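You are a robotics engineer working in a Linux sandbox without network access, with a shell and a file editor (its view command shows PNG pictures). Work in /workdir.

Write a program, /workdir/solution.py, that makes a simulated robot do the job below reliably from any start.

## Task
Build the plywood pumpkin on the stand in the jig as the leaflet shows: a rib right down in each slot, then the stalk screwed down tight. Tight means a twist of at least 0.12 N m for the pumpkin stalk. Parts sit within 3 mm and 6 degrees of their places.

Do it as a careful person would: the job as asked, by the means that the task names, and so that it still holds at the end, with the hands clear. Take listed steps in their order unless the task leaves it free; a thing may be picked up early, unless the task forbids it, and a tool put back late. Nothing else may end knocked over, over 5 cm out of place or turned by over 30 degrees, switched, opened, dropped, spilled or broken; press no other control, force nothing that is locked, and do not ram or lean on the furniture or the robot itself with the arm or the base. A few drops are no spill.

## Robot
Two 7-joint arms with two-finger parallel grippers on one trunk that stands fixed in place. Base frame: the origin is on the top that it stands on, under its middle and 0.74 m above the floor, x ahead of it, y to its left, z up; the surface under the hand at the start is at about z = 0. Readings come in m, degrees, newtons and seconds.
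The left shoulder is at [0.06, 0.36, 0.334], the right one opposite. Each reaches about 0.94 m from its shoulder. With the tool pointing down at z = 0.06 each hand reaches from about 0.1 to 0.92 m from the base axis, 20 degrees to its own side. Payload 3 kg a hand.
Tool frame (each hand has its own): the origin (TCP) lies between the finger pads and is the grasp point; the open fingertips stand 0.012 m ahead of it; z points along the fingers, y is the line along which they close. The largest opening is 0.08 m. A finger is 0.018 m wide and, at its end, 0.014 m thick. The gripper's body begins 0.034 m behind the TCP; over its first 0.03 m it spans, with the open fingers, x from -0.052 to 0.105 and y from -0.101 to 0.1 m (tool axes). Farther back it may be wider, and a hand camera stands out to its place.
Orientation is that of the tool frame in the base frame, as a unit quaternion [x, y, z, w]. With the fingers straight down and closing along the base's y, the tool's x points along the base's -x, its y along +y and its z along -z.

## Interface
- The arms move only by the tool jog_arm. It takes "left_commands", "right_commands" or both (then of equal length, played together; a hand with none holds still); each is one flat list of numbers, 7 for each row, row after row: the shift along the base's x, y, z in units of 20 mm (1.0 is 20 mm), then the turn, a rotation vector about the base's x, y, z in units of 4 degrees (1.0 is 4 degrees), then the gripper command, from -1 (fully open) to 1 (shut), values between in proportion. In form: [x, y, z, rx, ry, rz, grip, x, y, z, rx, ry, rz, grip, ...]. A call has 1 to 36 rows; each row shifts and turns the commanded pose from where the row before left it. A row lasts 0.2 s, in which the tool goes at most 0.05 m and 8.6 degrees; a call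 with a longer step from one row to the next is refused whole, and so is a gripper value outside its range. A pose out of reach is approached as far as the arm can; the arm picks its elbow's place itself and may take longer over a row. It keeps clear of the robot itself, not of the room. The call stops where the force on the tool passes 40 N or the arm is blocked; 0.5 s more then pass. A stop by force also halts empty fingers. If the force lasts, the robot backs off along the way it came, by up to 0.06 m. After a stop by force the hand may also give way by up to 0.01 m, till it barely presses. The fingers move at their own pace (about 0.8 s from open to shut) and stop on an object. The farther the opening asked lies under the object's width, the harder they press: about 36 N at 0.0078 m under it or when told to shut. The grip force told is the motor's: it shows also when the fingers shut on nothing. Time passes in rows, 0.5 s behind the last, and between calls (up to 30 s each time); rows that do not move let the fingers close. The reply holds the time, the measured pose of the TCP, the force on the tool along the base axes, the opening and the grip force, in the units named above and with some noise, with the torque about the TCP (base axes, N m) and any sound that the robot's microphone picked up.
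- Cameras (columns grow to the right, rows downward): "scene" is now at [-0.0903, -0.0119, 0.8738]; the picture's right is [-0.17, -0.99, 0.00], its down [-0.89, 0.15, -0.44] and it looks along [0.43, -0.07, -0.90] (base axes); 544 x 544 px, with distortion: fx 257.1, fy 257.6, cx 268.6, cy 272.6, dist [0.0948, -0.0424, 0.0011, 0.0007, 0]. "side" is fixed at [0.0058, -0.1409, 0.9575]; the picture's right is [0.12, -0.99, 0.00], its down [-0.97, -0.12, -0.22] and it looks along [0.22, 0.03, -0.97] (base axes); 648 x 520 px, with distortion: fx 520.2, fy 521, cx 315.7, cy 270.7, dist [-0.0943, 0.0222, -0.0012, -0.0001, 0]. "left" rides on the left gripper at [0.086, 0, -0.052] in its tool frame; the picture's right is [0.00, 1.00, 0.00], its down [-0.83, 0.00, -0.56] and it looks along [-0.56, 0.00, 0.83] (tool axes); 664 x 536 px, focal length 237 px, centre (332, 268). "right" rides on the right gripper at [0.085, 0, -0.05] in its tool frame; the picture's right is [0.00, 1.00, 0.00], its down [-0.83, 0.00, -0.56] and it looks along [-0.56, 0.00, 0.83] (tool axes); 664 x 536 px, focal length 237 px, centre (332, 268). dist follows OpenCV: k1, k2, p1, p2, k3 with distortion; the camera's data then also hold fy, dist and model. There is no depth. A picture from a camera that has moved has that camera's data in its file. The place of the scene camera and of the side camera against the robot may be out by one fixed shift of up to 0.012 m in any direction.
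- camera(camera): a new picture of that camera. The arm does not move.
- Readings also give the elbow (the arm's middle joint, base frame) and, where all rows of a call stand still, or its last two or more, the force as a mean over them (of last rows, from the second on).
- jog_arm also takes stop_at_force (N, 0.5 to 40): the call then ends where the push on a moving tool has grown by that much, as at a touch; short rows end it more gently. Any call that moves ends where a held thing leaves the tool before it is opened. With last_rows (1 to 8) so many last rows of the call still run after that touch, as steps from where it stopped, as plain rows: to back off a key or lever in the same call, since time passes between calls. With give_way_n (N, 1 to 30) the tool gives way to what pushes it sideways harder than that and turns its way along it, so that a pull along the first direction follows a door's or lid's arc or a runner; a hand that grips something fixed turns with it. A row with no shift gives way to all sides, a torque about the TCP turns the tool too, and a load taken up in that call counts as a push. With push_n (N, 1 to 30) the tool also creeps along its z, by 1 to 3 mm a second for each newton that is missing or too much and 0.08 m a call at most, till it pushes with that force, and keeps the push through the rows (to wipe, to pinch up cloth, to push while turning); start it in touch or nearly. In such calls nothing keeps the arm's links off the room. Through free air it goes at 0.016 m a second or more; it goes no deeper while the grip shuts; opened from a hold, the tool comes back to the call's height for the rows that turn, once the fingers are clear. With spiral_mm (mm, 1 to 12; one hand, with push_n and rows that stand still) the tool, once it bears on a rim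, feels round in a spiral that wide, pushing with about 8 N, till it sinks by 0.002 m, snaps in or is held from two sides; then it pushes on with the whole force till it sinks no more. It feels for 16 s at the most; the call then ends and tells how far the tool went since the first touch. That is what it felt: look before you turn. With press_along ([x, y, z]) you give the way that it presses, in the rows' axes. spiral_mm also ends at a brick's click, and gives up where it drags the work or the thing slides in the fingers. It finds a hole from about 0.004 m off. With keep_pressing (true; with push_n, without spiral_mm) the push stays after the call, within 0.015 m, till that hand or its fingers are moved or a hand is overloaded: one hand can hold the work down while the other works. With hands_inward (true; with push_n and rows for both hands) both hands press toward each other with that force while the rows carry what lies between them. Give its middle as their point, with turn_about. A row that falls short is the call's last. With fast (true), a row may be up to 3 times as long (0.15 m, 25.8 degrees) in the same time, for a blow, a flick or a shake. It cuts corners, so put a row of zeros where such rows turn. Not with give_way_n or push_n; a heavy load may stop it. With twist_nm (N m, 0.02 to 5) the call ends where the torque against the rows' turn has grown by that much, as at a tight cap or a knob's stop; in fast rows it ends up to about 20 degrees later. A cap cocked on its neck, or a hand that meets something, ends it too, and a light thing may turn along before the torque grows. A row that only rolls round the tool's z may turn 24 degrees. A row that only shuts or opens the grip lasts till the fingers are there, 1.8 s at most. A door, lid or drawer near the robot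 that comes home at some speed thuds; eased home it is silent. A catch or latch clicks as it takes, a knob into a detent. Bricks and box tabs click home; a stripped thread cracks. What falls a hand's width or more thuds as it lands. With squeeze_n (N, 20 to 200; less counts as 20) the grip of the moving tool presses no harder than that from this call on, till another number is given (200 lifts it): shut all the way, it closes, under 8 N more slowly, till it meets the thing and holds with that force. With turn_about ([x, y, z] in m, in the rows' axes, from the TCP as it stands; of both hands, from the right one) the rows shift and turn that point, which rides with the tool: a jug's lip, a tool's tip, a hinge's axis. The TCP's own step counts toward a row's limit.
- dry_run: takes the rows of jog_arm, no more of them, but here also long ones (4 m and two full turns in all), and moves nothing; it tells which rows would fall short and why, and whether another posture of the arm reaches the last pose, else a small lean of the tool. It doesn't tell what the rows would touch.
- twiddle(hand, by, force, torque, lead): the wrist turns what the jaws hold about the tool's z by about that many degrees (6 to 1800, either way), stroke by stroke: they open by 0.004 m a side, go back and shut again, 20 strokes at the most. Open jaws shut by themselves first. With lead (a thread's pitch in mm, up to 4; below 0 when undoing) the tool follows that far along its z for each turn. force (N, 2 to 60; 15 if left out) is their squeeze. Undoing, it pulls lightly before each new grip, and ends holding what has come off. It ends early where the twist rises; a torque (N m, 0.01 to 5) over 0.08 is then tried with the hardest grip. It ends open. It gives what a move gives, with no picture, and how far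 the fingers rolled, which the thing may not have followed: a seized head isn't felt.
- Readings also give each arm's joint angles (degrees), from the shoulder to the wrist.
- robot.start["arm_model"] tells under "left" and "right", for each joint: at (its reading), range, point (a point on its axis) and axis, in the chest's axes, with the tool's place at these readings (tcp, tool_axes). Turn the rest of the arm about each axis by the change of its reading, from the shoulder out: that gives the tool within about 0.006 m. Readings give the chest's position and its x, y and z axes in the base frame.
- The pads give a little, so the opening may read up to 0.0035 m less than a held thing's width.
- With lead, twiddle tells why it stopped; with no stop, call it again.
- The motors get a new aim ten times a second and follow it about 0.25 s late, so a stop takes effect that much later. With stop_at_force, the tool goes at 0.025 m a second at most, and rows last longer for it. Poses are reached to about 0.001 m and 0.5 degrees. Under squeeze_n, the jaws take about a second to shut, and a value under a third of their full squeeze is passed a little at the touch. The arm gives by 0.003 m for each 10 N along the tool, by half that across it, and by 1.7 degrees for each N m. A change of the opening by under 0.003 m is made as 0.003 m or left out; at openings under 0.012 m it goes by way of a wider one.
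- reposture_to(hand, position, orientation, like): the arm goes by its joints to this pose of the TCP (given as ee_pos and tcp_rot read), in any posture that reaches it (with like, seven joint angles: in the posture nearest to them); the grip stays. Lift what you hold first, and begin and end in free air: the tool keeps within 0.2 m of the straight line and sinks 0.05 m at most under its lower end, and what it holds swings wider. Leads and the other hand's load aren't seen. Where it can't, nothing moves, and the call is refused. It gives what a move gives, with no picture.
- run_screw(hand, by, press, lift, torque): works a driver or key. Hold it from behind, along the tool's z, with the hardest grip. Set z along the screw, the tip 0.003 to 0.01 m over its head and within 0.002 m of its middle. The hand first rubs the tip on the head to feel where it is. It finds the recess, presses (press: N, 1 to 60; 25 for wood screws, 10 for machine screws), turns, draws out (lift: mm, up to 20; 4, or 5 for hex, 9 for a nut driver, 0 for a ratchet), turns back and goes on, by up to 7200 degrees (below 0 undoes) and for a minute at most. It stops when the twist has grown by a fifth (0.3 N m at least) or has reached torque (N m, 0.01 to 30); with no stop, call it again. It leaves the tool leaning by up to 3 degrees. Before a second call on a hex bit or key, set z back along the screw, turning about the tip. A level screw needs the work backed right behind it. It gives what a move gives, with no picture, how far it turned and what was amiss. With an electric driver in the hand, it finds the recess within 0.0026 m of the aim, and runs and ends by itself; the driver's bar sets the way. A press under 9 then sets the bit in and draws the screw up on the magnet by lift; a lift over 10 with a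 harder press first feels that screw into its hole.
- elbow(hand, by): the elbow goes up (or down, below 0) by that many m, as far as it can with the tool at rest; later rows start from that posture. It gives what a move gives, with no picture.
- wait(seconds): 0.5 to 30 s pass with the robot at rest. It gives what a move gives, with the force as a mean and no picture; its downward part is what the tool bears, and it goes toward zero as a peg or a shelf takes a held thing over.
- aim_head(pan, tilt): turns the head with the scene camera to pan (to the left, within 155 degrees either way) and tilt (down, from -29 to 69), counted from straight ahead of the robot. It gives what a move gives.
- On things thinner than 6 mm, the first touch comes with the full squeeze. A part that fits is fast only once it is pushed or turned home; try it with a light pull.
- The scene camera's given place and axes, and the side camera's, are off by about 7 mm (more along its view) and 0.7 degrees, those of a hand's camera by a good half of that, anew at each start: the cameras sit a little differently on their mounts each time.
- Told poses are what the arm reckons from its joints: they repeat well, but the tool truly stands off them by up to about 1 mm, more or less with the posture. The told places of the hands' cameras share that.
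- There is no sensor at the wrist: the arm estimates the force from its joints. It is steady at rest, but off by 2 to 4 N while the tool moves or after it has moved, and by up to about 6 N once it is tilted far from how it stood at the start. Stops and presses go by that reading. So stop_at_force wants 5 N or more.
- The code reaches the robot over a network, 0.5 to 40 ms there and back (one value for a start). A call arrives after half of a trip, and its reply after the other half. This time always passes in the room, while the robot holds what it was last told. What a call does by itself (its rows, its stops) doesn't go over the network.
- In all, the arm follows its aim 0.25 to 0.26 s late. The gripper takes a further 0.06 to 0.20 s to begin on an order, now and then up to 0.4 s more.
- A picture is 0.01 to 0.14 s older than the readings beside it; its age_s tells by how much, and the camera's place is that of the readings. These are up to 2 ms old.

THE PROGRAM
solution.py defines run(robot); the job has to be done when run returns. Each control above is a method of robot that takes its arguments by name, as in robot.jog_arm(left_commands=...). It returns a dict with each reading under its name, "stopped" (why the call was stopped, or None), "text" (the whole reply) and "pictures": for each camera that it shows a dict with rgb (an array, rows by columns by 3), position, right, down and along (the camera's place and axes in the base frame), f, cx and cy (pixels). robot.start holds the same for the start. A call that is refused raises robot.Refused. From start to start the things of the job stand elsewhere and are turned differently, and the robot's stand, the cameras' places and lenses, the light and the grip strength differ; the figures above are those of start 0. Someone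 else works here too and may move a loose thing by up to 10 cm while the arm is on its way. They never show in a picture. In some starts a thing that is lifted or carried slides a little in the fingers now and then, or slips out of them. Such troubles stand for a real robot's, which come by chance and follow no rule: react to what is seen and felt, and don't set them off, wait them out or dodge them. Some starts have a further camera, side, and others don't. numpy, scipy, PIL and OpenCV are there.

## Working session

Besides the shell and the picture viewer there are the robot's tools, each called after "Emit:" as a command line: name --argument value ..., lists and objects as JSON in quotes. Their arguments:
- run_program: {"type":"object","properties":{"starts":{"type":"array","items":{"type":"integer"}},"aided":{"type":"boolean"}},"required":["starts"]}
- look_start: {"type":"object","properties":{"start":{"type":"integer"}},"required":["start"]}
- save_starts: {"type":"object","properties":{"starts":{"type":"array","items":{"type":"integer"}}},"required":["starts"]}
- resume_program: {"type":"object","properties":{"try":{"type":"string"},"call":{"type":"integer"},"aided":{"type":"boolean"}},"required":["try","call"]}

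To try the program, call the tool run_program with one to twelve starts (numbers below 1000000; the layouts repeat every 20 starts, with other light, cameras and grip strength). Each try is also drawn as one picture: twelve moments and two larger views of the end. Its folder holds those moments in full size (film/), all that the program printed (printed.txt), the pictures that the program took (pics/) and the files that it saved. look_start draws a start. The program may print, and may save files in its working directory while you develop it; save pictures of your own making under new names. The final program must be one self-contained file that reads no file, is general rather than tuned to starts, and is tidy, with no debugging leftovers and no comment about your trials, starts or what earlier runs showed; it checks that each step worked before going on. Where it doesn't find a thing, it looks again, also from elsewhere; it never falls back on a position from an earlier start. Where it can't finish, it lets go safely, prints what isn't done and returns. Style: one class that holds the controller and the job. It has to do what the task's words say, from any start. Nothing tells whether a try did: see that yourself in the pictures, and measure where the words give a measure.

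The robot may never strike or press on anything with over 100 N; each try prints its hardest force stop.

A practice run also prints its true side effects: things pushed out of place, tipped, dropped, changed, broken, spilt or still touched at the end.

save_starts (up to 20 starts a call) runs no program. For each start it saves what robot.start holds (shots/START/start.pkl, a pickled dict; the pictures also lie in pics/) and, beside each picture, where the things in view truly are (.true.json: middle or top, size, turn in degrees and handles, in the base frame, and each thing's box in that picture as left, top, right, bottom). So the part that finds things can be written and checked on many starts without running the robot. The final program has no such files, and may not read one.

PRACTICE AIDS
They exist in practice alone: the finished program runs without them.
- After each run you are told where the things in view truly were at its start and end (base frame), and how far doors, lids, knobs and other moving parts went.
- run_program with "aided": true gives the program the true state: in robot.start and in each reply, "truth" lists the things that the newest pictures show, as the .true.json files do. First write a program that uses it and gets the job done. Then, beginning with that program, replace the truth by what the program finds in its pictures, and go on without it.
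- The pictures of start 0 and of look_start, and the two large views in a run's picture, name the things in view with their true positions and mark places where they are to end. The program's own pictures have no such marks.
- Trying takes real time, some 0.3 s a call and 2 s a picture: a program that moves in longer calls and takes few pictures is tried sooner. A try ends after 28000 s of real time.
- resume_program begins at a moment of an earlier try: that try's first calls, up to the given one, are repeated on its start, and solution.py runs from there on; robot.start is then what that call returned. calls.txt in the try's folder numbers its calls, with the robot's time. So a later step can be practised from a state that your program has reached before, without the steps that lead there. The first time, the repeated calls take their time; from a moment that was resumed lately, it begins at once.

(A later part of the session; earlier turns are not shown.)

View /workdir/v/a.png

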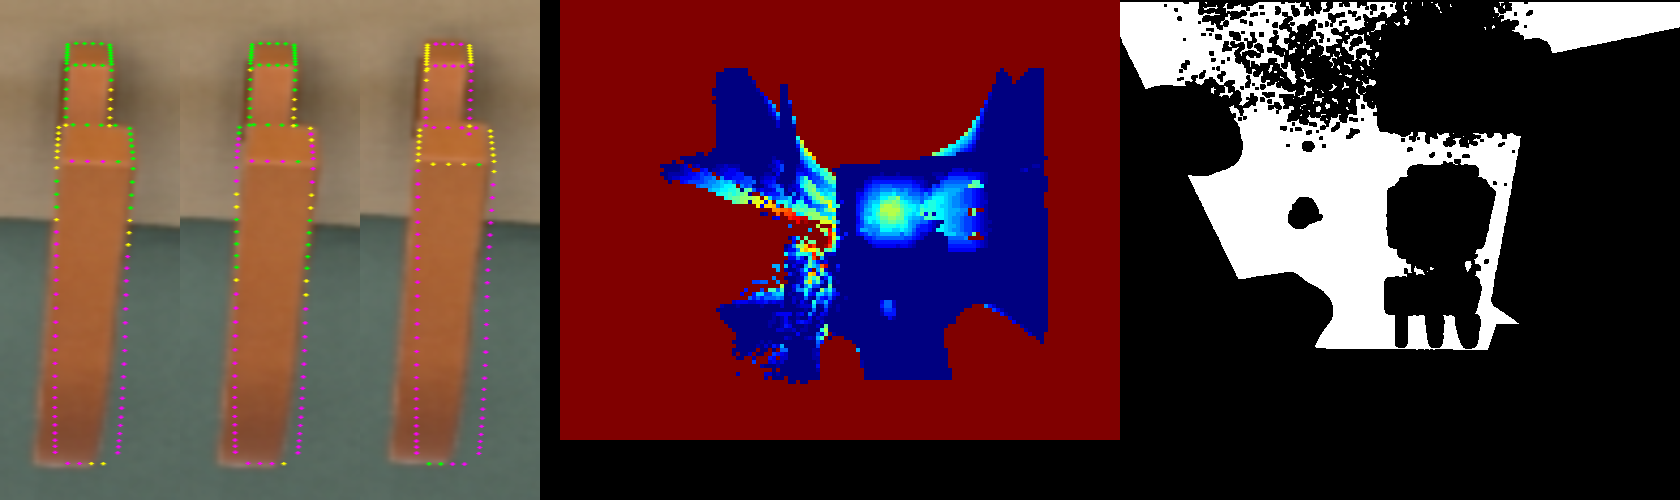

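```bash
cd /workdir && ls && wc -l vis.py ctl.py foot.py dev.py && cat vis.py
```

```text
ba.py
ctl.py
d0.npy
dev.py
ex1.py
ex2.py
ex3.py
ex4.py
ex5.py
ex6.py
foot.py
geo.py
lib0.py
mk.sh
old_ctl1.py
pics
refine.py
runs
shapes.py
shots
show.py
solution.py
start0
t1.py
t10.py
t11.py
t12.py
t13.py
t2.py
t3.py
t4.py
t5.py
t6.py
t7.py
t8.py
t9.py
th.npy
v
vis.py
  594 vis.py
  618 ctl.py
   41 foot.py
   65 dev.py
 1318 total
"""Builds the plywood pumpkin: six ribs into the stand, then the stalk screwed down tight."""
from itertools import product
from types import SimpleNamespace as Record

import cv2
import numpy as np
from scipy.linalg import block_diag
from scipy.spatial.transform import Rotation

MM = 0.001
DEG = np.pi / 180
UP = np.array([0.0, 0.0, 1.0])


# ---------------------------------------------------------------- poses (4 x 4 matrices)

def pose_of(position=(0, 0, 0), rotation=np.eye(3)):
    pose = np.eye(4)
    pose[:3, :3] = rotation
    pose[:3, 3] = position
    return pose


def turn(axis, degrees):
    return Rotation.from_rotvec(np.asarray(axis, float) * degrees * DEG).as_matrix()


def spin(degrees):
    return pose_of(rotation=turn(UP, degrees))


def shifted(pose, by):
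    return pose_of(pose[:3, 3] + by, pose[:3, :3])


def inverse(pose):
    return pose_of(-pose[:3, 3] @ pose[:3, :3], pose[:3, :3].T)


def apply(pose, points):
    return np.asarray(points) @ pose[:3, :3].T + pose[:3, 3]


def nudged(pose, step):
    """The pose after a shift and a turn (six numbers) in its own axes."""
    return pose @ pose_of(step[:3], Rotation.from_rotvec(step[3:]).as_matrix())


def offset(start, end):
    """The six numbers that nudge start onto end."""
    change = inverse(start) @ end
    return np.r_[change[:3, 3], Rotation.from_matrix(change[:3, :3]).as_rotvec()]


def heading(vector):
    return np.arctan2(vector[1], vector[0]) / DEG


def wrap(degrees, period=360):
    return (degrees + period / 2) % period - period / 2


def belief(shift_mm, turn_degrees, pivot=(0, 0, 0)):
    """The inverse covariance of a pose whose pivot may shift, and which may turn, by so much in its own axes."""
    lever = np.eye(6)
    lever[:3, 3:] = np.cross(np.eye(3), np.asarray(pivot, float)).T
    lever /= np.r_[np.broadcast_to(shift_mm, 3) * MM, np.broadcast_to(turn_degrees, 3) * DEG][:, None]
    return lever.T @ lever


# ---------------------------------------------------------------- shapes (outlines in mm)

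def prism(rings, low, high, edges=('top', 'bottom', 'sides'), frame=np.eye(4), pitch=2.0):
    """An outline (anticlockwise, holes clockwise) drawn out along z, with samples of the named edges.

    A sample holds a point, the edge's direction and the normals of the two faces that meet there.
    """
    rings = [np.asarray(ring, float) for ring in rings]
    corner, size, cell = rings[0].min(0) - 4, np.ptp(rings[0], axis=0) + 8, 0.25
    filled = np.zeros(np.ceil(size[::-1] / cell).astype(int) + 1, np.uint8)
    cv2.fillPoly(filled, [np.round((ring - corner) / cell * 16).astype(np.int32) for ring in rings], 1, shift=4)
    depth = cv2.distanceTransform(filled, cv2.DIST_L2, 5) - cv2.distanceTransform(1 - filled, cv2.DIST_L2, 5)
    samples = []
    for ring in rings:
        for before, start, end in zip(np.roll(ring, 1, 0), ring, np.roll(ring, -1, 0)):
            length = np.linalg.norm(end - start)
            along = np.r_[(end - start) / length, 0]
            arriving = np.r_[(start - before) / np.linalg.norm(start - before), 0]
            side = np.cross(along, UP)
            count = max(1, round(length / pitch))
            for part in (np.arange(count) + 0.5) / count:
                point = start + part * (end - start)
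                samples += [([*point, z], along, side, face) for name, z, face
                            in (('top', high, UP), ('bottom', low, -UP)) if name in edges]
            count = max(3, round((high - low) / pitch)) if 'sides' in edges else 0
            for part in (np.arange(count) + 1) / (count + 1):
                samples.append(([*start, low + part * (high - low)], UP, np.cross(arriving, UP), side))
    samples = np.array(samples).reshape(-1, 4, 3) @ frame[:3, :3].T
    samples[:, 0] = samples[:, 0] * MM + frame[:3, 3]
    corners = np.array([apply(frame, np.c_[rings[0], np.full(len(rings[0]), z)] * MM) for z in (low, high)])
    return Record(samples=samples, corners=corners, to_local=inverse(frame), depth=depth * cell * MM, cell=cell * MM,
                  low=np.r_[corner, low] * MM, high=np.r_[corner + size, high] * MM)


def circle(radius, count=36, phase=0.0):
    angles = (np.arange(count) * 360 / count + phase) * DEG
    return radius * np.c_[np.cos(angles), np.sin(angles)]


def box(x0, x1, y0, y1):
    return np.array([[x0, y0], [x1, y0], [x1, y1], [x0, y1]], float)


def turned(outline, degrees):
    return np.asarray(outline) @ turn(UP, degrees)[:2, :2].T


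def depth_inside(solid, points):
    """How deep points, given in the solid's axes, lie inside its outline."""
    cells = np.rint((points[..., :2] - solid.low[:2]) / solid.cell).astype(int)
    rows, columns = solid.depth.shape
    return solid.depth[cells[..., 1].clip(0, rows - 1), cells[..., 0].clip(0, columns - 1)]


def hidden_by(solid, pose, points, eye, slack=0.35 * MM):
    """Which of the points the solid hides from the eye."""
    to_local = solid.to_local @ inverse(pose)
    start = apply(to_local, points)
    ray = apply(to_local, eye) - start
    ray[np.abs(ray) < 1e-9] = 1e-9
    a, b = (solid.low + [0, 0, slack] - start) / ray, (solid.high - [0, 0, slack] - start) / ray
    enter, leave = np.minimum(a, b).max(1).clip(0), np.maximum(a, b).min(1).clip(None, 1)
    hidden = leave > enter
    parts = enter[hidden, None] + (leave - enter)[hidden, None] * np.linspace(0, 1, 24)
    way = start[hidden, None] + parts[..., None] * ray[hidden, None]
    hidden[hidden] = (depth_inside(solid, way) > slack).any(1)
    return hidden


SLOT_HEADINGS = np.arange(30, 360, 60)
BASE_TOP, HUB_TOP, STUD_TOP = 21.3, 117.7, 127.0


def stand_shape():
    """The square base with its slots, the post, the notched hub and the stud."""
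    slots = [turned(box(33.8, 55.2, -4.25, 4.25)[::-1], angle) for angle in SLOT_HEADINGS]
    arc = np.linspace(9.1, 50.9, 6) * DEG
    sector = np.r_[[[11.6, -4.25], [11.6, 4.25]], 26.9 * np.c_[np.cos(arc), np.sin(arc)]]
    return [prism([box(-65.9, 65.9, -65.9, 65.9)] + slots, 0, BASE_TOP, ['top']),
            prism([circle(7.5)], BASE_TOP, 103.8, []),
            prism([np.vstack([turned(sector, angle) for angle in SLOT_HEADINGS])], 103.8, HUB_TOP),
            prism([circle(3.05, 16)], HUB_TOP, STUD_TOP - 1, ['sides'])]


# A rib's axes are those of its slot: x outward from the stand's middle, z up from the table.
RIB_OUTLINE = np.array([
    [12.3, 105.3], [14.2, 104.1], [42.2, 103.0], [46.6, 101.9], [51.0, 99.2], [55.1, 94.4], [58.2, 88.2],
    [60.2, 80.6], [61.0, 71.7], [60.1, 62.1], [57.5, 53.4], [53.9, 47.2], [49.2, 42.8], [44.2, 40.7],
    [38.4, 40.1], [27.8, 37.2], [27.8, 22.0], [34.5, 22.0], [34.5, 10.8], [35.5, 9.6], [53.5, 9.6],
    [54.5, 10.8], [54.5, 22.0], [61.8, 22.0], [66.4, 23.8], [69.8, 26.3], [71.5, 29.1], [77.1, 35.6],
    [81.1, 42.9], [84.3, 51.6], [86.3, 61.6], [87.2, 72.9], [86.5, 84.3], [84.7, 93.2], [82.3, 101.0],
    [78.8, 108.2], [74.6, 114.3], [69.6, 119.1], [63.8, 122.5], [57.9, 124.0], [51.9, 124.5], [46.1, 124.0],
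    [41.5, 123.4], [30.6, 117.2], [12.3, 117.1]])
RIB_PLANE = pose_of(rotation=turn([1, 0, 0], 90))
RIB = [prism([RIB_OUTLINE], -3.97, 3.97, frame=RIB_PLANE)]
SLIM_RIB = prism([RIB_OUTLINE], -3.7, 3.7, [], RIB_PLANE)  # for drawing, which adds half a pixel all round
SLOTTED_RIB = RIB + [prism([box(15, 80, -25, 25)], 0, 20.5, [])]
TENON, RIB_MIDDLE, TONGUE = np.array([[44.5, 0, 15], [60, 0, 72], [18, 0, 110]]) * MM
STAND = stand_shape()
STALK = [prism([circle(25.05)], 0, 2.8, ['top', 'bottom']),
         prism([circle(15.0, 6, 3.5)], 7.9, 8.9, ['bottom']),
         prism([circle(12.0, 6)], 2.8, 14.0, []),
         prism([circle(12.0, 6)], 14.0, 38.3, ['sides']),
         prism([circle(11.55, 6, -3.5)], 38.3, 41.7, ['top'])]


def finger(side, opening):
    """The room that one finger takes, in the tool's axes."""
    outline = np.array([[-1, 15], [-1, -14], [10, -45], [44, -45], [19, -3], [17, 15]], float)
    outline = (outline + [opening / MM / 2, 0]) * [side, 1]
    return prism([outline], -12, 12, (), pose_of(rotation=np.array([[0, 0, 1], [1, 0, 0], [0, 1, 0.0]])))


# ---------------------------------------------------------------- pictures

def white_of(picture):
    """The log colour of the gripper's grey body, which fills the lowest rows of a hand camera's picture."""
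    return np.log(np.median(picture['rgb'][-14:, 100:-100], (0, 1)) + 8.0)


def ramp(values, low, high):
    return ((values - low) / (high - low)).clip(0, 1).astype(np.float32)


def place_of(picture):
    axes = np.stack([picture['right'], picture['down'], picture['along']], 1)
    return pose_of(picture['position'], Rotation.from_matrix(axes).as_matrix())


def make_view(picture, arm, told, tool, opening):
    """A hand camera's picture, cut off above the gripper's body, with maps of the colours that matter."""
    rgb = cv2.GaussianBlur(np.asarray(picture['rgb'][:445], np.float32), (0, 0), 0.6)
    red, green, blue = np.moveaxis(np.log(cv2.GaussianBlur(rgb, (0, 0), 0.6) + 8) - arm.white, 2, 0)
    orange = ramp(red - green, 0.38, 0.52)
    view = Record(rgb=rgb, arm=arm, told=told, error=np.zeros(6), f=picture['f'],
                  centre=np.array([picture['cx'], picture['cy']], float), tool=tool,
                  hand=Record(shape=[finger(1, opening), finger(-1, opening)], pose=tool),
                  light=green.astype(np.float32), orange=orange, wood=ramp(red - green, 0.0, 0.08) * (1 - orange),
                  olive=ramp(green - blue, 0.2, 0.3) * ramp(green - red, -0.03, 0.03))
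    view.clear = 1 - outline_of(view, camera_of(view), [view.hand])
    view.clear[[0, -1]] = view.clear[:, [0, -1]] = 0
    return view


def camera_of(view):
    return nudged(nudged(view.told, view.arm.mount), view.error)


def draw_solid(mask, corners):
    """Fills in a solid, given the pixels of the corners of its two faces."""
    low, high = np.rint(corners.clip(-2000, 2000) * 8).astype(np.int32)
    cv2.fillPoly(mask, [low], 1, shift=3)
    for face in np.stack([low, high, np.roll(high, 1, 0), np.roll(low, 1, 0)], 1):
        cv2.fillConvexPoly(mask, face, 1, shift=3)
    return cv2.fillPoly(mask, [high], 1, shift=3)


def outline_of(view, camera, things):
    """A map that is 1 where the things stand in the picture."""
    covered = np.zeros(view.rgb.shape[:2], np.uint8)
    for thing in things:
        for solid in thing.shape:
            corners = apply(thing.pose, solid.corners)
            if ((corners - camera[:3, 3]) @ camera[:3, 2]).min() > 0.005:
                draw_solid(covered, project(view, camera, corners))
    return covered.astype(np.float32)


def project(view, camera, points):
    local = (points - camera[:3, 3]) @ camera[:3, :3]
    return local[..., :2] / local[..., 2:].clip(1e-3) * view.f + view.centre


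def in_picture(view, pixels, margin=4):
    rows, columns = view.rgb.shape[:2]
    return ((pixels > margin) & (pixels < [columns - 1 - margin, rows - 1 - margin])).all(-1)


def read(image, pixels):
    """The image's values at pixels (an array of any shape, columns and rows last)."""
    flat = np.asarray(pixels, np.float32).reshape(-1, 2)
    padded = np.resize(flat, (len(flat) // 512 + 1, 512, 2))
    values = cv2.remap(image, padded, None, cv2.INTER_LINEAR, borderMode=cv2.BORDER_REPLICATE)
    return values.reshape(-1, *image.shape[2:])[:len(flat)].reshape(*pixels.shape[:-1], *image.shape[2:])


def visible(points, eye, things):
    seen = np.ones(len(points), bool)
    for thing in things:
        for solid in thing.shape:
            seen[seen] = ~hidden_by(solid, thing.pose, points[seen], eye)
    return seen


def visible_edges(view, camera, thing, others):
    """The thing's edge samples that the view shows, and which of them lie on its silhouette."""
    samples = np.concatenate([solid.samples for solid in thing.shape])
    sight = apply(inverse(thing.pose), camera[:3, 3]) - samples[:, 0]
    sight /= np.linalg.norm(sight, axis=1, keepdims=True)
    first, second = (samples[:, 2] * sight).sum(1), (samples[:, 3] * sight).sum(1)
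    sharp = (samples[:, 2] * samples[:, 3]).sum(1) < 0.87
    silhouette = (first > 0) != (second > 0)
    convex = (np.cross(samples[:, 2], samples[:, 3]) * samples[:, 1]).sum(1) > 0
    convex |= np.abs((samples[:, 2] * samples[:, 3]).sum(1)) < 1e-6
    keep = (silhouette & convex) | (sharp & (first > 0.2) & (second > 0.2))
    keep &= np.abs((samples[:, 1] * sight).sum(1)) < 0.97
    keep &= in_picture(view, project(view, camera, apply(thing.pose, samples[:, 0])))
    keep[keep] = visible(apply(thing.pose, samples[keep, 0]), camera[:3, 3], [thing, view.hand] + others)
    return samples[keep], silhouette[keep]


def find_edges(view, camera, thing, others, reach):
    """For each visible edge sample, the likeliest edge in the picture across it, within reach pixels."""
    samples, silhouette = visible_edges(view, camera, thing, others)
    if not len(samples):
        return None
    pixels, ahead, beside = (project(view, camera, apply(thing.pose, samples[:, 0] + step * 1e-4))
                             for step in (0, samples[:, 1], samples[:, 2] + samples[:, 3]))
    along = ahead - pixels
    spacing = np.linalg.norm(along, axis=1) * 20
    along /= np.linalg.norm(along, axis=1, keepdims=True)
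    across = along[:, ::-1] * [1, -1]
    across *= np.where((across * (beside - pixels)).sum(1) < 0, -1, 1)[:, None]
    steps = np.arange(-reach - 1.5, reach + 1.6, 0.5)
    line = pixels[:, None] + steps[:, None] * across[:, None]
    profile = sum(read(view.rgb, line + shift * along[:, None]) for shift in (-1, 0, 1)) / 3
    change = profile[:, 2:] - profile[:, :-2]
    level = profile.mean((1, 2))[:, None] + 20
    strength = np.linalg.norm(change + 1.5 * (change - change.mean(2, keepdims=True)), axis=2) / level
    steps = steps[2:-2]
    before, middle, after = strength[:, :-2], strength[:, 1:-1], strength[:, 2:]
    merit = np.minimum(middle, 0.15 + 0.3 * middle) * np.exp(-0.5 * (steps / (0.7 * reach)) ** 2)
    best = np.where((middle >= before) & (middle > after), merit, 0).argmax(1)
    before, middle, after = (values[np.arange(len(best)), best] for values in (before, middle, after))
    found = (middle >= before) & (middle > after) & (middle > 0.05)
    distance = steps[best] + 0.25 * (before - after) / np.minimum(before - 2 * middle + after, -1e-9) * found
    share = np.minimum(spacing / 2, 1) * np.where(silhouette, 1, 0.5)
    return Record(points=samples[:, 0], across=across, pixels=pixels + distance[:, None] * across, share=share,
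                  weight=found * share * np.minimum(middle / 0.25, 1), found=found, miss=-distance,
                  crosswise=silhouette & (np.abs(samples[:, 1, 1]) > 0.99))


def edge_equations(view, camera, thing, edges):
    """The edges' misses in pixels, and how they change with a nudge of the thing and of the camera."""
    local = apply(inverse(camera) @ thing.pose, edges.points)
    miss = ((local[:, :2] / local[:, 2:] * view.f + view.centre - edges.pixels) * edges.across).sum(1)
    slope = np.c_[edges.across, -(edges.across * local[:, :2]).sum(1) / local[:, 2]] * view.f / local[:, 2:]
    own = slope @ (camera[:3, :3].T @ thing.pose[:3, :3])
    return miss, np.c_[own, np.cross(edges.points, own)], -np.c_[slope, np.cross(local, slope)]


def make_thing(shape, pose, shift_mm, turn_degrees, pivot=(0, 0, 0)):
    """A part that is expected at a pose, give or take a shift of its pivot and a turn about it."""
    return Record(shape=shape, pose=pose, expected=pose, belief=belief(shift_mm, turn_degrees, pivot),
                  match=0.0, seen=0.0, edges=[])


def fit(views, things, others=(), reaches=(4, 3, 2), calibrate=False):
    """Moves the things till their edges meet those in the pictures.

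    Leaves in each thing's .match the share of its visible edges that were found where they should be.
    With calibrate, the camera's mount and each view's own small error are fitted too.
    """
    count = len(things)
    beliefs = [thing.belief for thing in things]
    beliefs += [belief(5, 0.5)] + [belief(0.25, 0.04)] * len(views) if calibrate else []
    found = []
    for reach in reaches:
        found = [(v, t, find_edges(view, camera_of(view), thing,
                                   [other for other in [*things, *others] if other is not thing], reach))
                 for v, view in enumerate(views) for t, thing in enumerate(things)]
        found = [entry for entry in found if entry[2]]
        for scale in np.array([0.5, 0.3, 0.2, 0.2]) * reach:
            state = [offset(thing.expected, thing.pose) for thing in things]
            state += [views[0].arm.mount] + [view.error for view in views] if calibrate else []
            normal = block_diag(*beliefs)
            pull = normal @ np.concatenate(state)
            for v, t, edges in found:
                edges.miss, by_thing, by_camera = edge_equations(views[v], camera_of(views[v]), things[t], edges)
                weight = edges.weight / (1 + (edges.miss / scale) ** 2) ** 2 / (scale + 0.3) ** 2
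                blocks = np.array([t, count, count + 1 + v] if calibrate else [t])
                index = (blocks[:, None] * 6 + np.arange(6)).ravel()
                slopes = np.c_[by_thing, by_camera, by_camera][:, :len(index)]
                normal[np.ix_(index, index)] += slopes.T @ (slopes * weight[:, None])
                pull[index] += slopes.T @ (weight * edges.miss)
            step = -np.linalg.solve(normal, pull).reshape(-1, 6)
            for thing, change in zip(things, step):
                thing.pose = nudged(thing.pose, change)
            if calibrate:
                views[0].arm.mount = views[0].arm.mount + step[count]
                for view, change in zip(views, step[count + 1:]):
                    view.error = view.error + change
    for t, thing in enumerate(things):
        thing.edges = [edges for _, index, edges in found if index == t]
        thing.seen = sum(edges.share.sum() for edges in thing.edges)
        met = sum(edges.share[edges.found & (np.abs(edges.miss) < 0.8)].sum() for edges in thing.edges)
        thing.match = met / (thing.seen + 5)


# ---------------------------------------------------------------- finding the parts

CELL = 2 * MM


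def table_grid(middle, half, height, cell=CELL):
    xs, ys = (np.arange(m - half, m + half, cell) for m in middle[:2])
    return np.stack([*np.meshgrid(xs, ys, indexing='ij'), np.full((len(xs), len(ys)), height)], -1)


def colour_at(views, colour, points):
    """How well the views that show the points agree that they have that colour (a map for each view)."""
    total = count = 0
    for view, image in zip(views, colour):
        pixels = project(view, camera_of(view), points)
        shown = read(view.clear, pixels)
        total, count = total + shown * read(image, pixels), count + shown
    return total / np.maximum(count, min(len(views), 2))


def peaks(score, count, radius):
    """The indices of the highest local maxima, at least radius cells apart."""
    score = score.copy()
    for _ in range(count):
        index = np.unravel_index(score.argmax(), score.shape)
        yield index
        cv2.circle(score, (int(index[1]), int(index[0])), radius, float(score.min()), -1)


def best_turn(scores):
    """Of (angle, map) pairs, the best value in each cell and the angle that gave it."""
    best = angles = None
    for angle, score in scores:
        if best is None:
            best, angles = score, np.full(score.shape, float(angle))
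        angles[score > best] = angle
        best = np.maximum(best, score)
    return best, angles


def correlate(image, points, weights):
    """The weighted sum of the image at the points (m), laid out round each of its cells."""
    cells = np.rint(np.asarray(points) / CELL).astype(int)
    half = np.abs(cells).max()
    kernel = np.zeros((2 * half + 1,) * 2, np.float32)
    np.add.at(kernel, tuple((cells + half).T), weights)
    return cv2.filter2D(image, -1, kernel, borderType=cv2.BORDER_CONSTANT)


def find_stand(view, middle, half):
    """The empty stand in one view: a wooden square with six dark slots. None if it is not there."""
    grid = table_grid(middle, half, BASE_TOP * MM)
    light, wood = (colour_at([view], [image], grid) for image in (view.light, view.wood + view.orange))
    dark = cv2.morphologyEx(light, cv2.MORPH_BLACKHAT, np.ones((9, 9), np.uint8)).clip(0, 0.8) / 0.8 * wood
    dark, wood = cv2.GaussianBlur(dark, (0, 0), 0.7), cv2.GaussianBlur(wood, (0, 0), 1.5)
    slots = np.vstack([turned([[r, 0] for r in range(37, 54, 2)], angle) for angle in SLOT_HEADINGS]) * MM
    corners = box(-1, 1, -1, 1) * MM

    def score(angle):
        total = correlate(dark, turned(slots, angle), 1) - correlate(dark, turned(slots, angle + 30), 1)
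        square = correlate(wood, turned(corners * 58, angle), 1) - correlate(wood, turned(corners * 78, angle), 1)
        return total / len(slots) + square / 8

    best, angles = best_turn((angle, score(angle)) for angle in range(-90, 90, 3))
    stands = []
    for index, angle in product(peaks(best, 3, 10), (0, 60, -60)):
        pose = pose_of(grid[index] * [1, 1, 0], turn(UP, angles[index] + angle))
        stands.append(make_thing(STAND, pose, 6, [0.5, 0.5, 4]))
        fit([view], stands[-1:], reaches=(4, 3, 2, 2))
    stand = max(stands, key=lambda thing: thing.match)
    return stand if stand.match > 0.55 and stand.seen > 60 else None


def inner_points(solid, pitch, margin):
    """Points spread over the middle plane of a solid."""
    low, high = solid.low, solid.high
    grid = np.stack(np.meshgrid(*(np.arange(low[i], high[i], pitch) for i in (0, 1)), (low[2] + high[2]) / 2), -1)
    return apply(inverse(solid.to_local), grid[depth_inside(solid, grid) > margin])


RIB_POINTS = inner_points(RIB[0], 6 * MM, 2 * MM)


def colour_share(views, thing, points, colour, others=()):
    """The share of a thing's points that have its colour, wherever nothing else stands before them."""
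    points, values = apply(thing.pose, points), [np.zeros(3)]
    for view in views:
        camera = camera_of(view)
        pixels = project(view, camera, points)
        shown = in_picture(view, pixels) & visible(points, camera[:3, 3], [view.hand, *others])
        values.append(read(getattr(view, colour), pixels[shown]))
    return float(np.concatenate(values).mean())


def find_standing_ribs(views, middle, half, others):
    """The ribs that stand upright in slots."""
    heights = RIB_POINTS[:, 2].round(4)
    layers = [(colour_at(views, [view.orange for view in views], table_grid(middle, half, height)),
               RIB_POINTS[heights == height, :2] - [0.06, 0]) for height in np.unique(heights[heights > 0.025])[::2]]
    count = sum(len(points) for _, points in layers)

    def score(angle):
        return sum(correlate(image, turned(np.r_[points, points + [0, 0.012], points - [0, 0.012]], angle),
                             np.repeat([1, -0.3, -0.3], len(points))) for image, points in layers) / count

    best, angles = best_turn((angle, score(angle)) for angle in range(0, 360, 6))
    grid, ribs = table_grid(middle, half, 0), []
    for index in peaks(best, 10, 18):
        pose = pose_of(grid[index], turn(UP, angles[index])) @ pose_of([-0.06, 0, 0])
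        ribs.append(make_thing(SLOTTED_RIB, pose, [5, 5, 0.5], [1, 1, 5], TENON))
        fit(views, ribs[-1:], others, reaches=(6, 4, 3))
    ribs = [rib for rib in ribs if colour_share(views, rib, RIB_POINTS[heights > 0.025], 'orange', others) > 0.8]
    fit(views, ribs, others, reaches=(3, 2))
    return [rib for rib in ribs if rib.match > 0.55]


def overlap(view, camera, solid, pose, evidence):
    """The sum of the evidence over the pixels that a solid would cover."""
    corners = project(view, camera, apply(pose, solid.corners))
    x0, y0 = np.maximum(corners.min((0, 1)), 0).astype(int)
    x1, y1 = np.maximum(corners.max((0, 1)) + 2, 0).astype(int)
    patch = evidence[y0:y1, x0:x1]
    return patch[draw_solid(np.zeros(patch.shape, np.uint8), corners - [x0, y0]) > 0].sum() if patch.size else 0.0


def climb(score, poses, pivot, shift_mm, turn_degrees, rounds=10, count=100):
    """A random search that starts from the poses and narrows in; gives the best few, the very best first."""
    random, pivot = np.random.default_rng(0), pose_of(pivot)
    spread = np.r_[np.broadcast_to(shift_mm, 3) * MM, np.broadcast_to(turn_degrees, 3) * DEG]
    ranked = sorted(((score(pose), pose) for pose in poses), key=lambda entry: -entry[0])[:16]
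    for width in np.geomspace(1, 0.2, rounds):
        for k in range(count):
            place = k % len(ranked)
            pose = nudged(ranked[place][1] @ pivot, random.normal(size=6) * spread * width) @ inverse(pivot)
            value = score(pose)
            if value > ranked[place][0]:
                ranked[place] = (value, pose)
        ranked = sorted(ranked, key=lambda entry: -entry[0])[:max(3, int(len(ranked) * 0.8))]
    return [pose for _, pose in ranked]


def rib_evidence(view, others):
    """Above zero where a rib shows that is not among the others, below zero where none can be."""
    ribs = [other for other in others if other.shape[0] is RIB[0]]
    known = cv2.dilate(outline_of(view, camera_of(view), ribs), np.ones((5, 5), np.uint8))
    return ((2 * view.orange - 1) * view.clear + (view.orange + view.wood) * (1 - view.clear)) * (1 - known)


def ends_met(rib):
    """The share of the short edges across a rib's thickness that are where they should be."""
    misses = np.concatenate([[9]] + [np.where(e.found, np.abs(e.miss), 9)[e.crosswise] for e in rib.edges])
    return (misses < 1.2).mean()


def find_held_rib(view, expected, others):
    """A rib that has slid in the fingers, which keep it in its plane."""
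    camera, evidence = camera_of(view), rib_evidence(view, others)
    pivot = apply(inverse(expected), view.tool[:3, 3])
    starts = [expected @ pose_of(pivot + [x * MM, 0, z * MM], turn([0, 1, 0], angle)) @ pose_of(-pivot)
              for x in range(-24, 25, 8) for z in range(-24, 9, 8) for angle in range(-42, 43, 6)]
    poses = climb(lambda pose: overlap(view, camera, SLIM_RIB, pose, evidence), starts, pivot, [4, 0, 4], [0, 4, 0],
                  rounds=12, count=200)
    nearer = camera[:3, 3] - apply(expected, TONGUE)
    nearer -= expected[:3, 1] * (nearer @ expected[:3, 1])
    poses = [expected] + [shifted(pose, nearer * part) for pose in poses for part in (-0.06, 0, 0.06)]
    ribs = [make_thing(RIB, pose, [4, 0.7, 4], [0.7, 4, 0.7], pivot) for pose in poses]
    for rib in ribs:
        fit([view], [rib], others, reaches=(5, 4, 3, 2, 2))
    return max(ribs, key=lambda rib: rib.match ** 2 * (2 + ends_met(rib))
               * overlap(view, camera, SLIM_RIB, rib.pose, evidence))


def ring(radius, height, count):
    return np.c_[circle(radius, count), np.full(count, height)] * MM


DISC_POINTS = ring(21, 4, 16)
PEG_POINTS = np.vstack([ring(7, height, 5) for height in (20, 27, 34, 40)])


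def fit_stalk(views, pose, others, shift_mm, tilt_degrees, reaches=(5, 3, 2)):
    """Fits the stalk near a pose, trying every turn of its six-sided peg. None if it is not there."""
    tilt = [*np.broadcast_to(tilt_degrees, 2), 15]
    tries = [make_thing(STALK, pose, shift_mm, tilt) for _ in range(3)]
    for stalk, angle in zip(tries, (0, 20, -20)):
        stalk.pose = pose @ spin(angle)
        fit(views, [stalk], others, reaches)
    stalk = max(tries, key=lambda thing: thing.match)
    peg = Record(shape=STALK[1:], pose=stalk.pose)
    stalk.disc = colour_share(views, stalk, DISC_POINTS, 'olive', [peg, *others])
    stalk.peg = colour_share(views, stalk, PEG_POINTS, 'wood', [Record(shape=STALK[:1], pose=stalk.pose), *others])
    return stalk if stalk.match > 0.45 and stalk.disc > 0.4 and stalk.peg > 0.55 else None


def stalk_score(views):
    """A function that tells how well a pose of the stalk covers the stalk's colours in the views."""
    maps = [(view, camera_of(view), (2 * view.olive - 1) * (1 - view.wood) * view.clear,
             (view.wood - 0.7) * (1 - view.olive) * view.clear) for view in views]
    return lambda pose: sum(overlap(view, camera, STALK[0], pose, disc) + overlap(view, camera, STALK[3], pose, peg)
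                            for view, camera, disc, peg in maps)


LYING_STALK = pose_of([0, 0, 23.6 * MM], turn([0, 1, 0], 109))


def find_stalk(views, middle, half, others):
    """The stalk, standing or lying. None if the views do not show it."""
    score, grid = stalk_score(views), table_grid(middle, half, 0)
    olive = np.maximum(*(colour_at(views, [view.olive for view in views], grid + height * UP)
                         for height in (0.003, 0.024)))
    olive = cv2.GaussianBlur(olive, (0, 0), 7)
    for index in peaks(olive, 4, 25):
        if olive[index] < 0.04:
            break
        place = pose_of(grid[index])
        standing = climb(score, [place], [0, 0, 0], [7, 7, 0], 0, rounds=6, count=16)[0]
        stalk = fit_stalk(views, standing, others, [4, 4, 0.5], 0.3)
        if stalk is None or stalk.match < 0.6:
            starts = [place @ spin(angle) @ rest for angle in range(0, 360, 20)
                      for rest in (LYING_STALK, pose_of([0, 0, 0.02], turn([0, 1, 0], 30)))]
            tilted = fit_stalk(views, climb(score, starts, [0, 0, 0], 6, [12, 12, 0])[0], others, 4, 8)
            stalk = max([stalk, tilted], key=lambda thing: thing.match if thing else 0)
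        if stalk:
            return stalk
    return None
```

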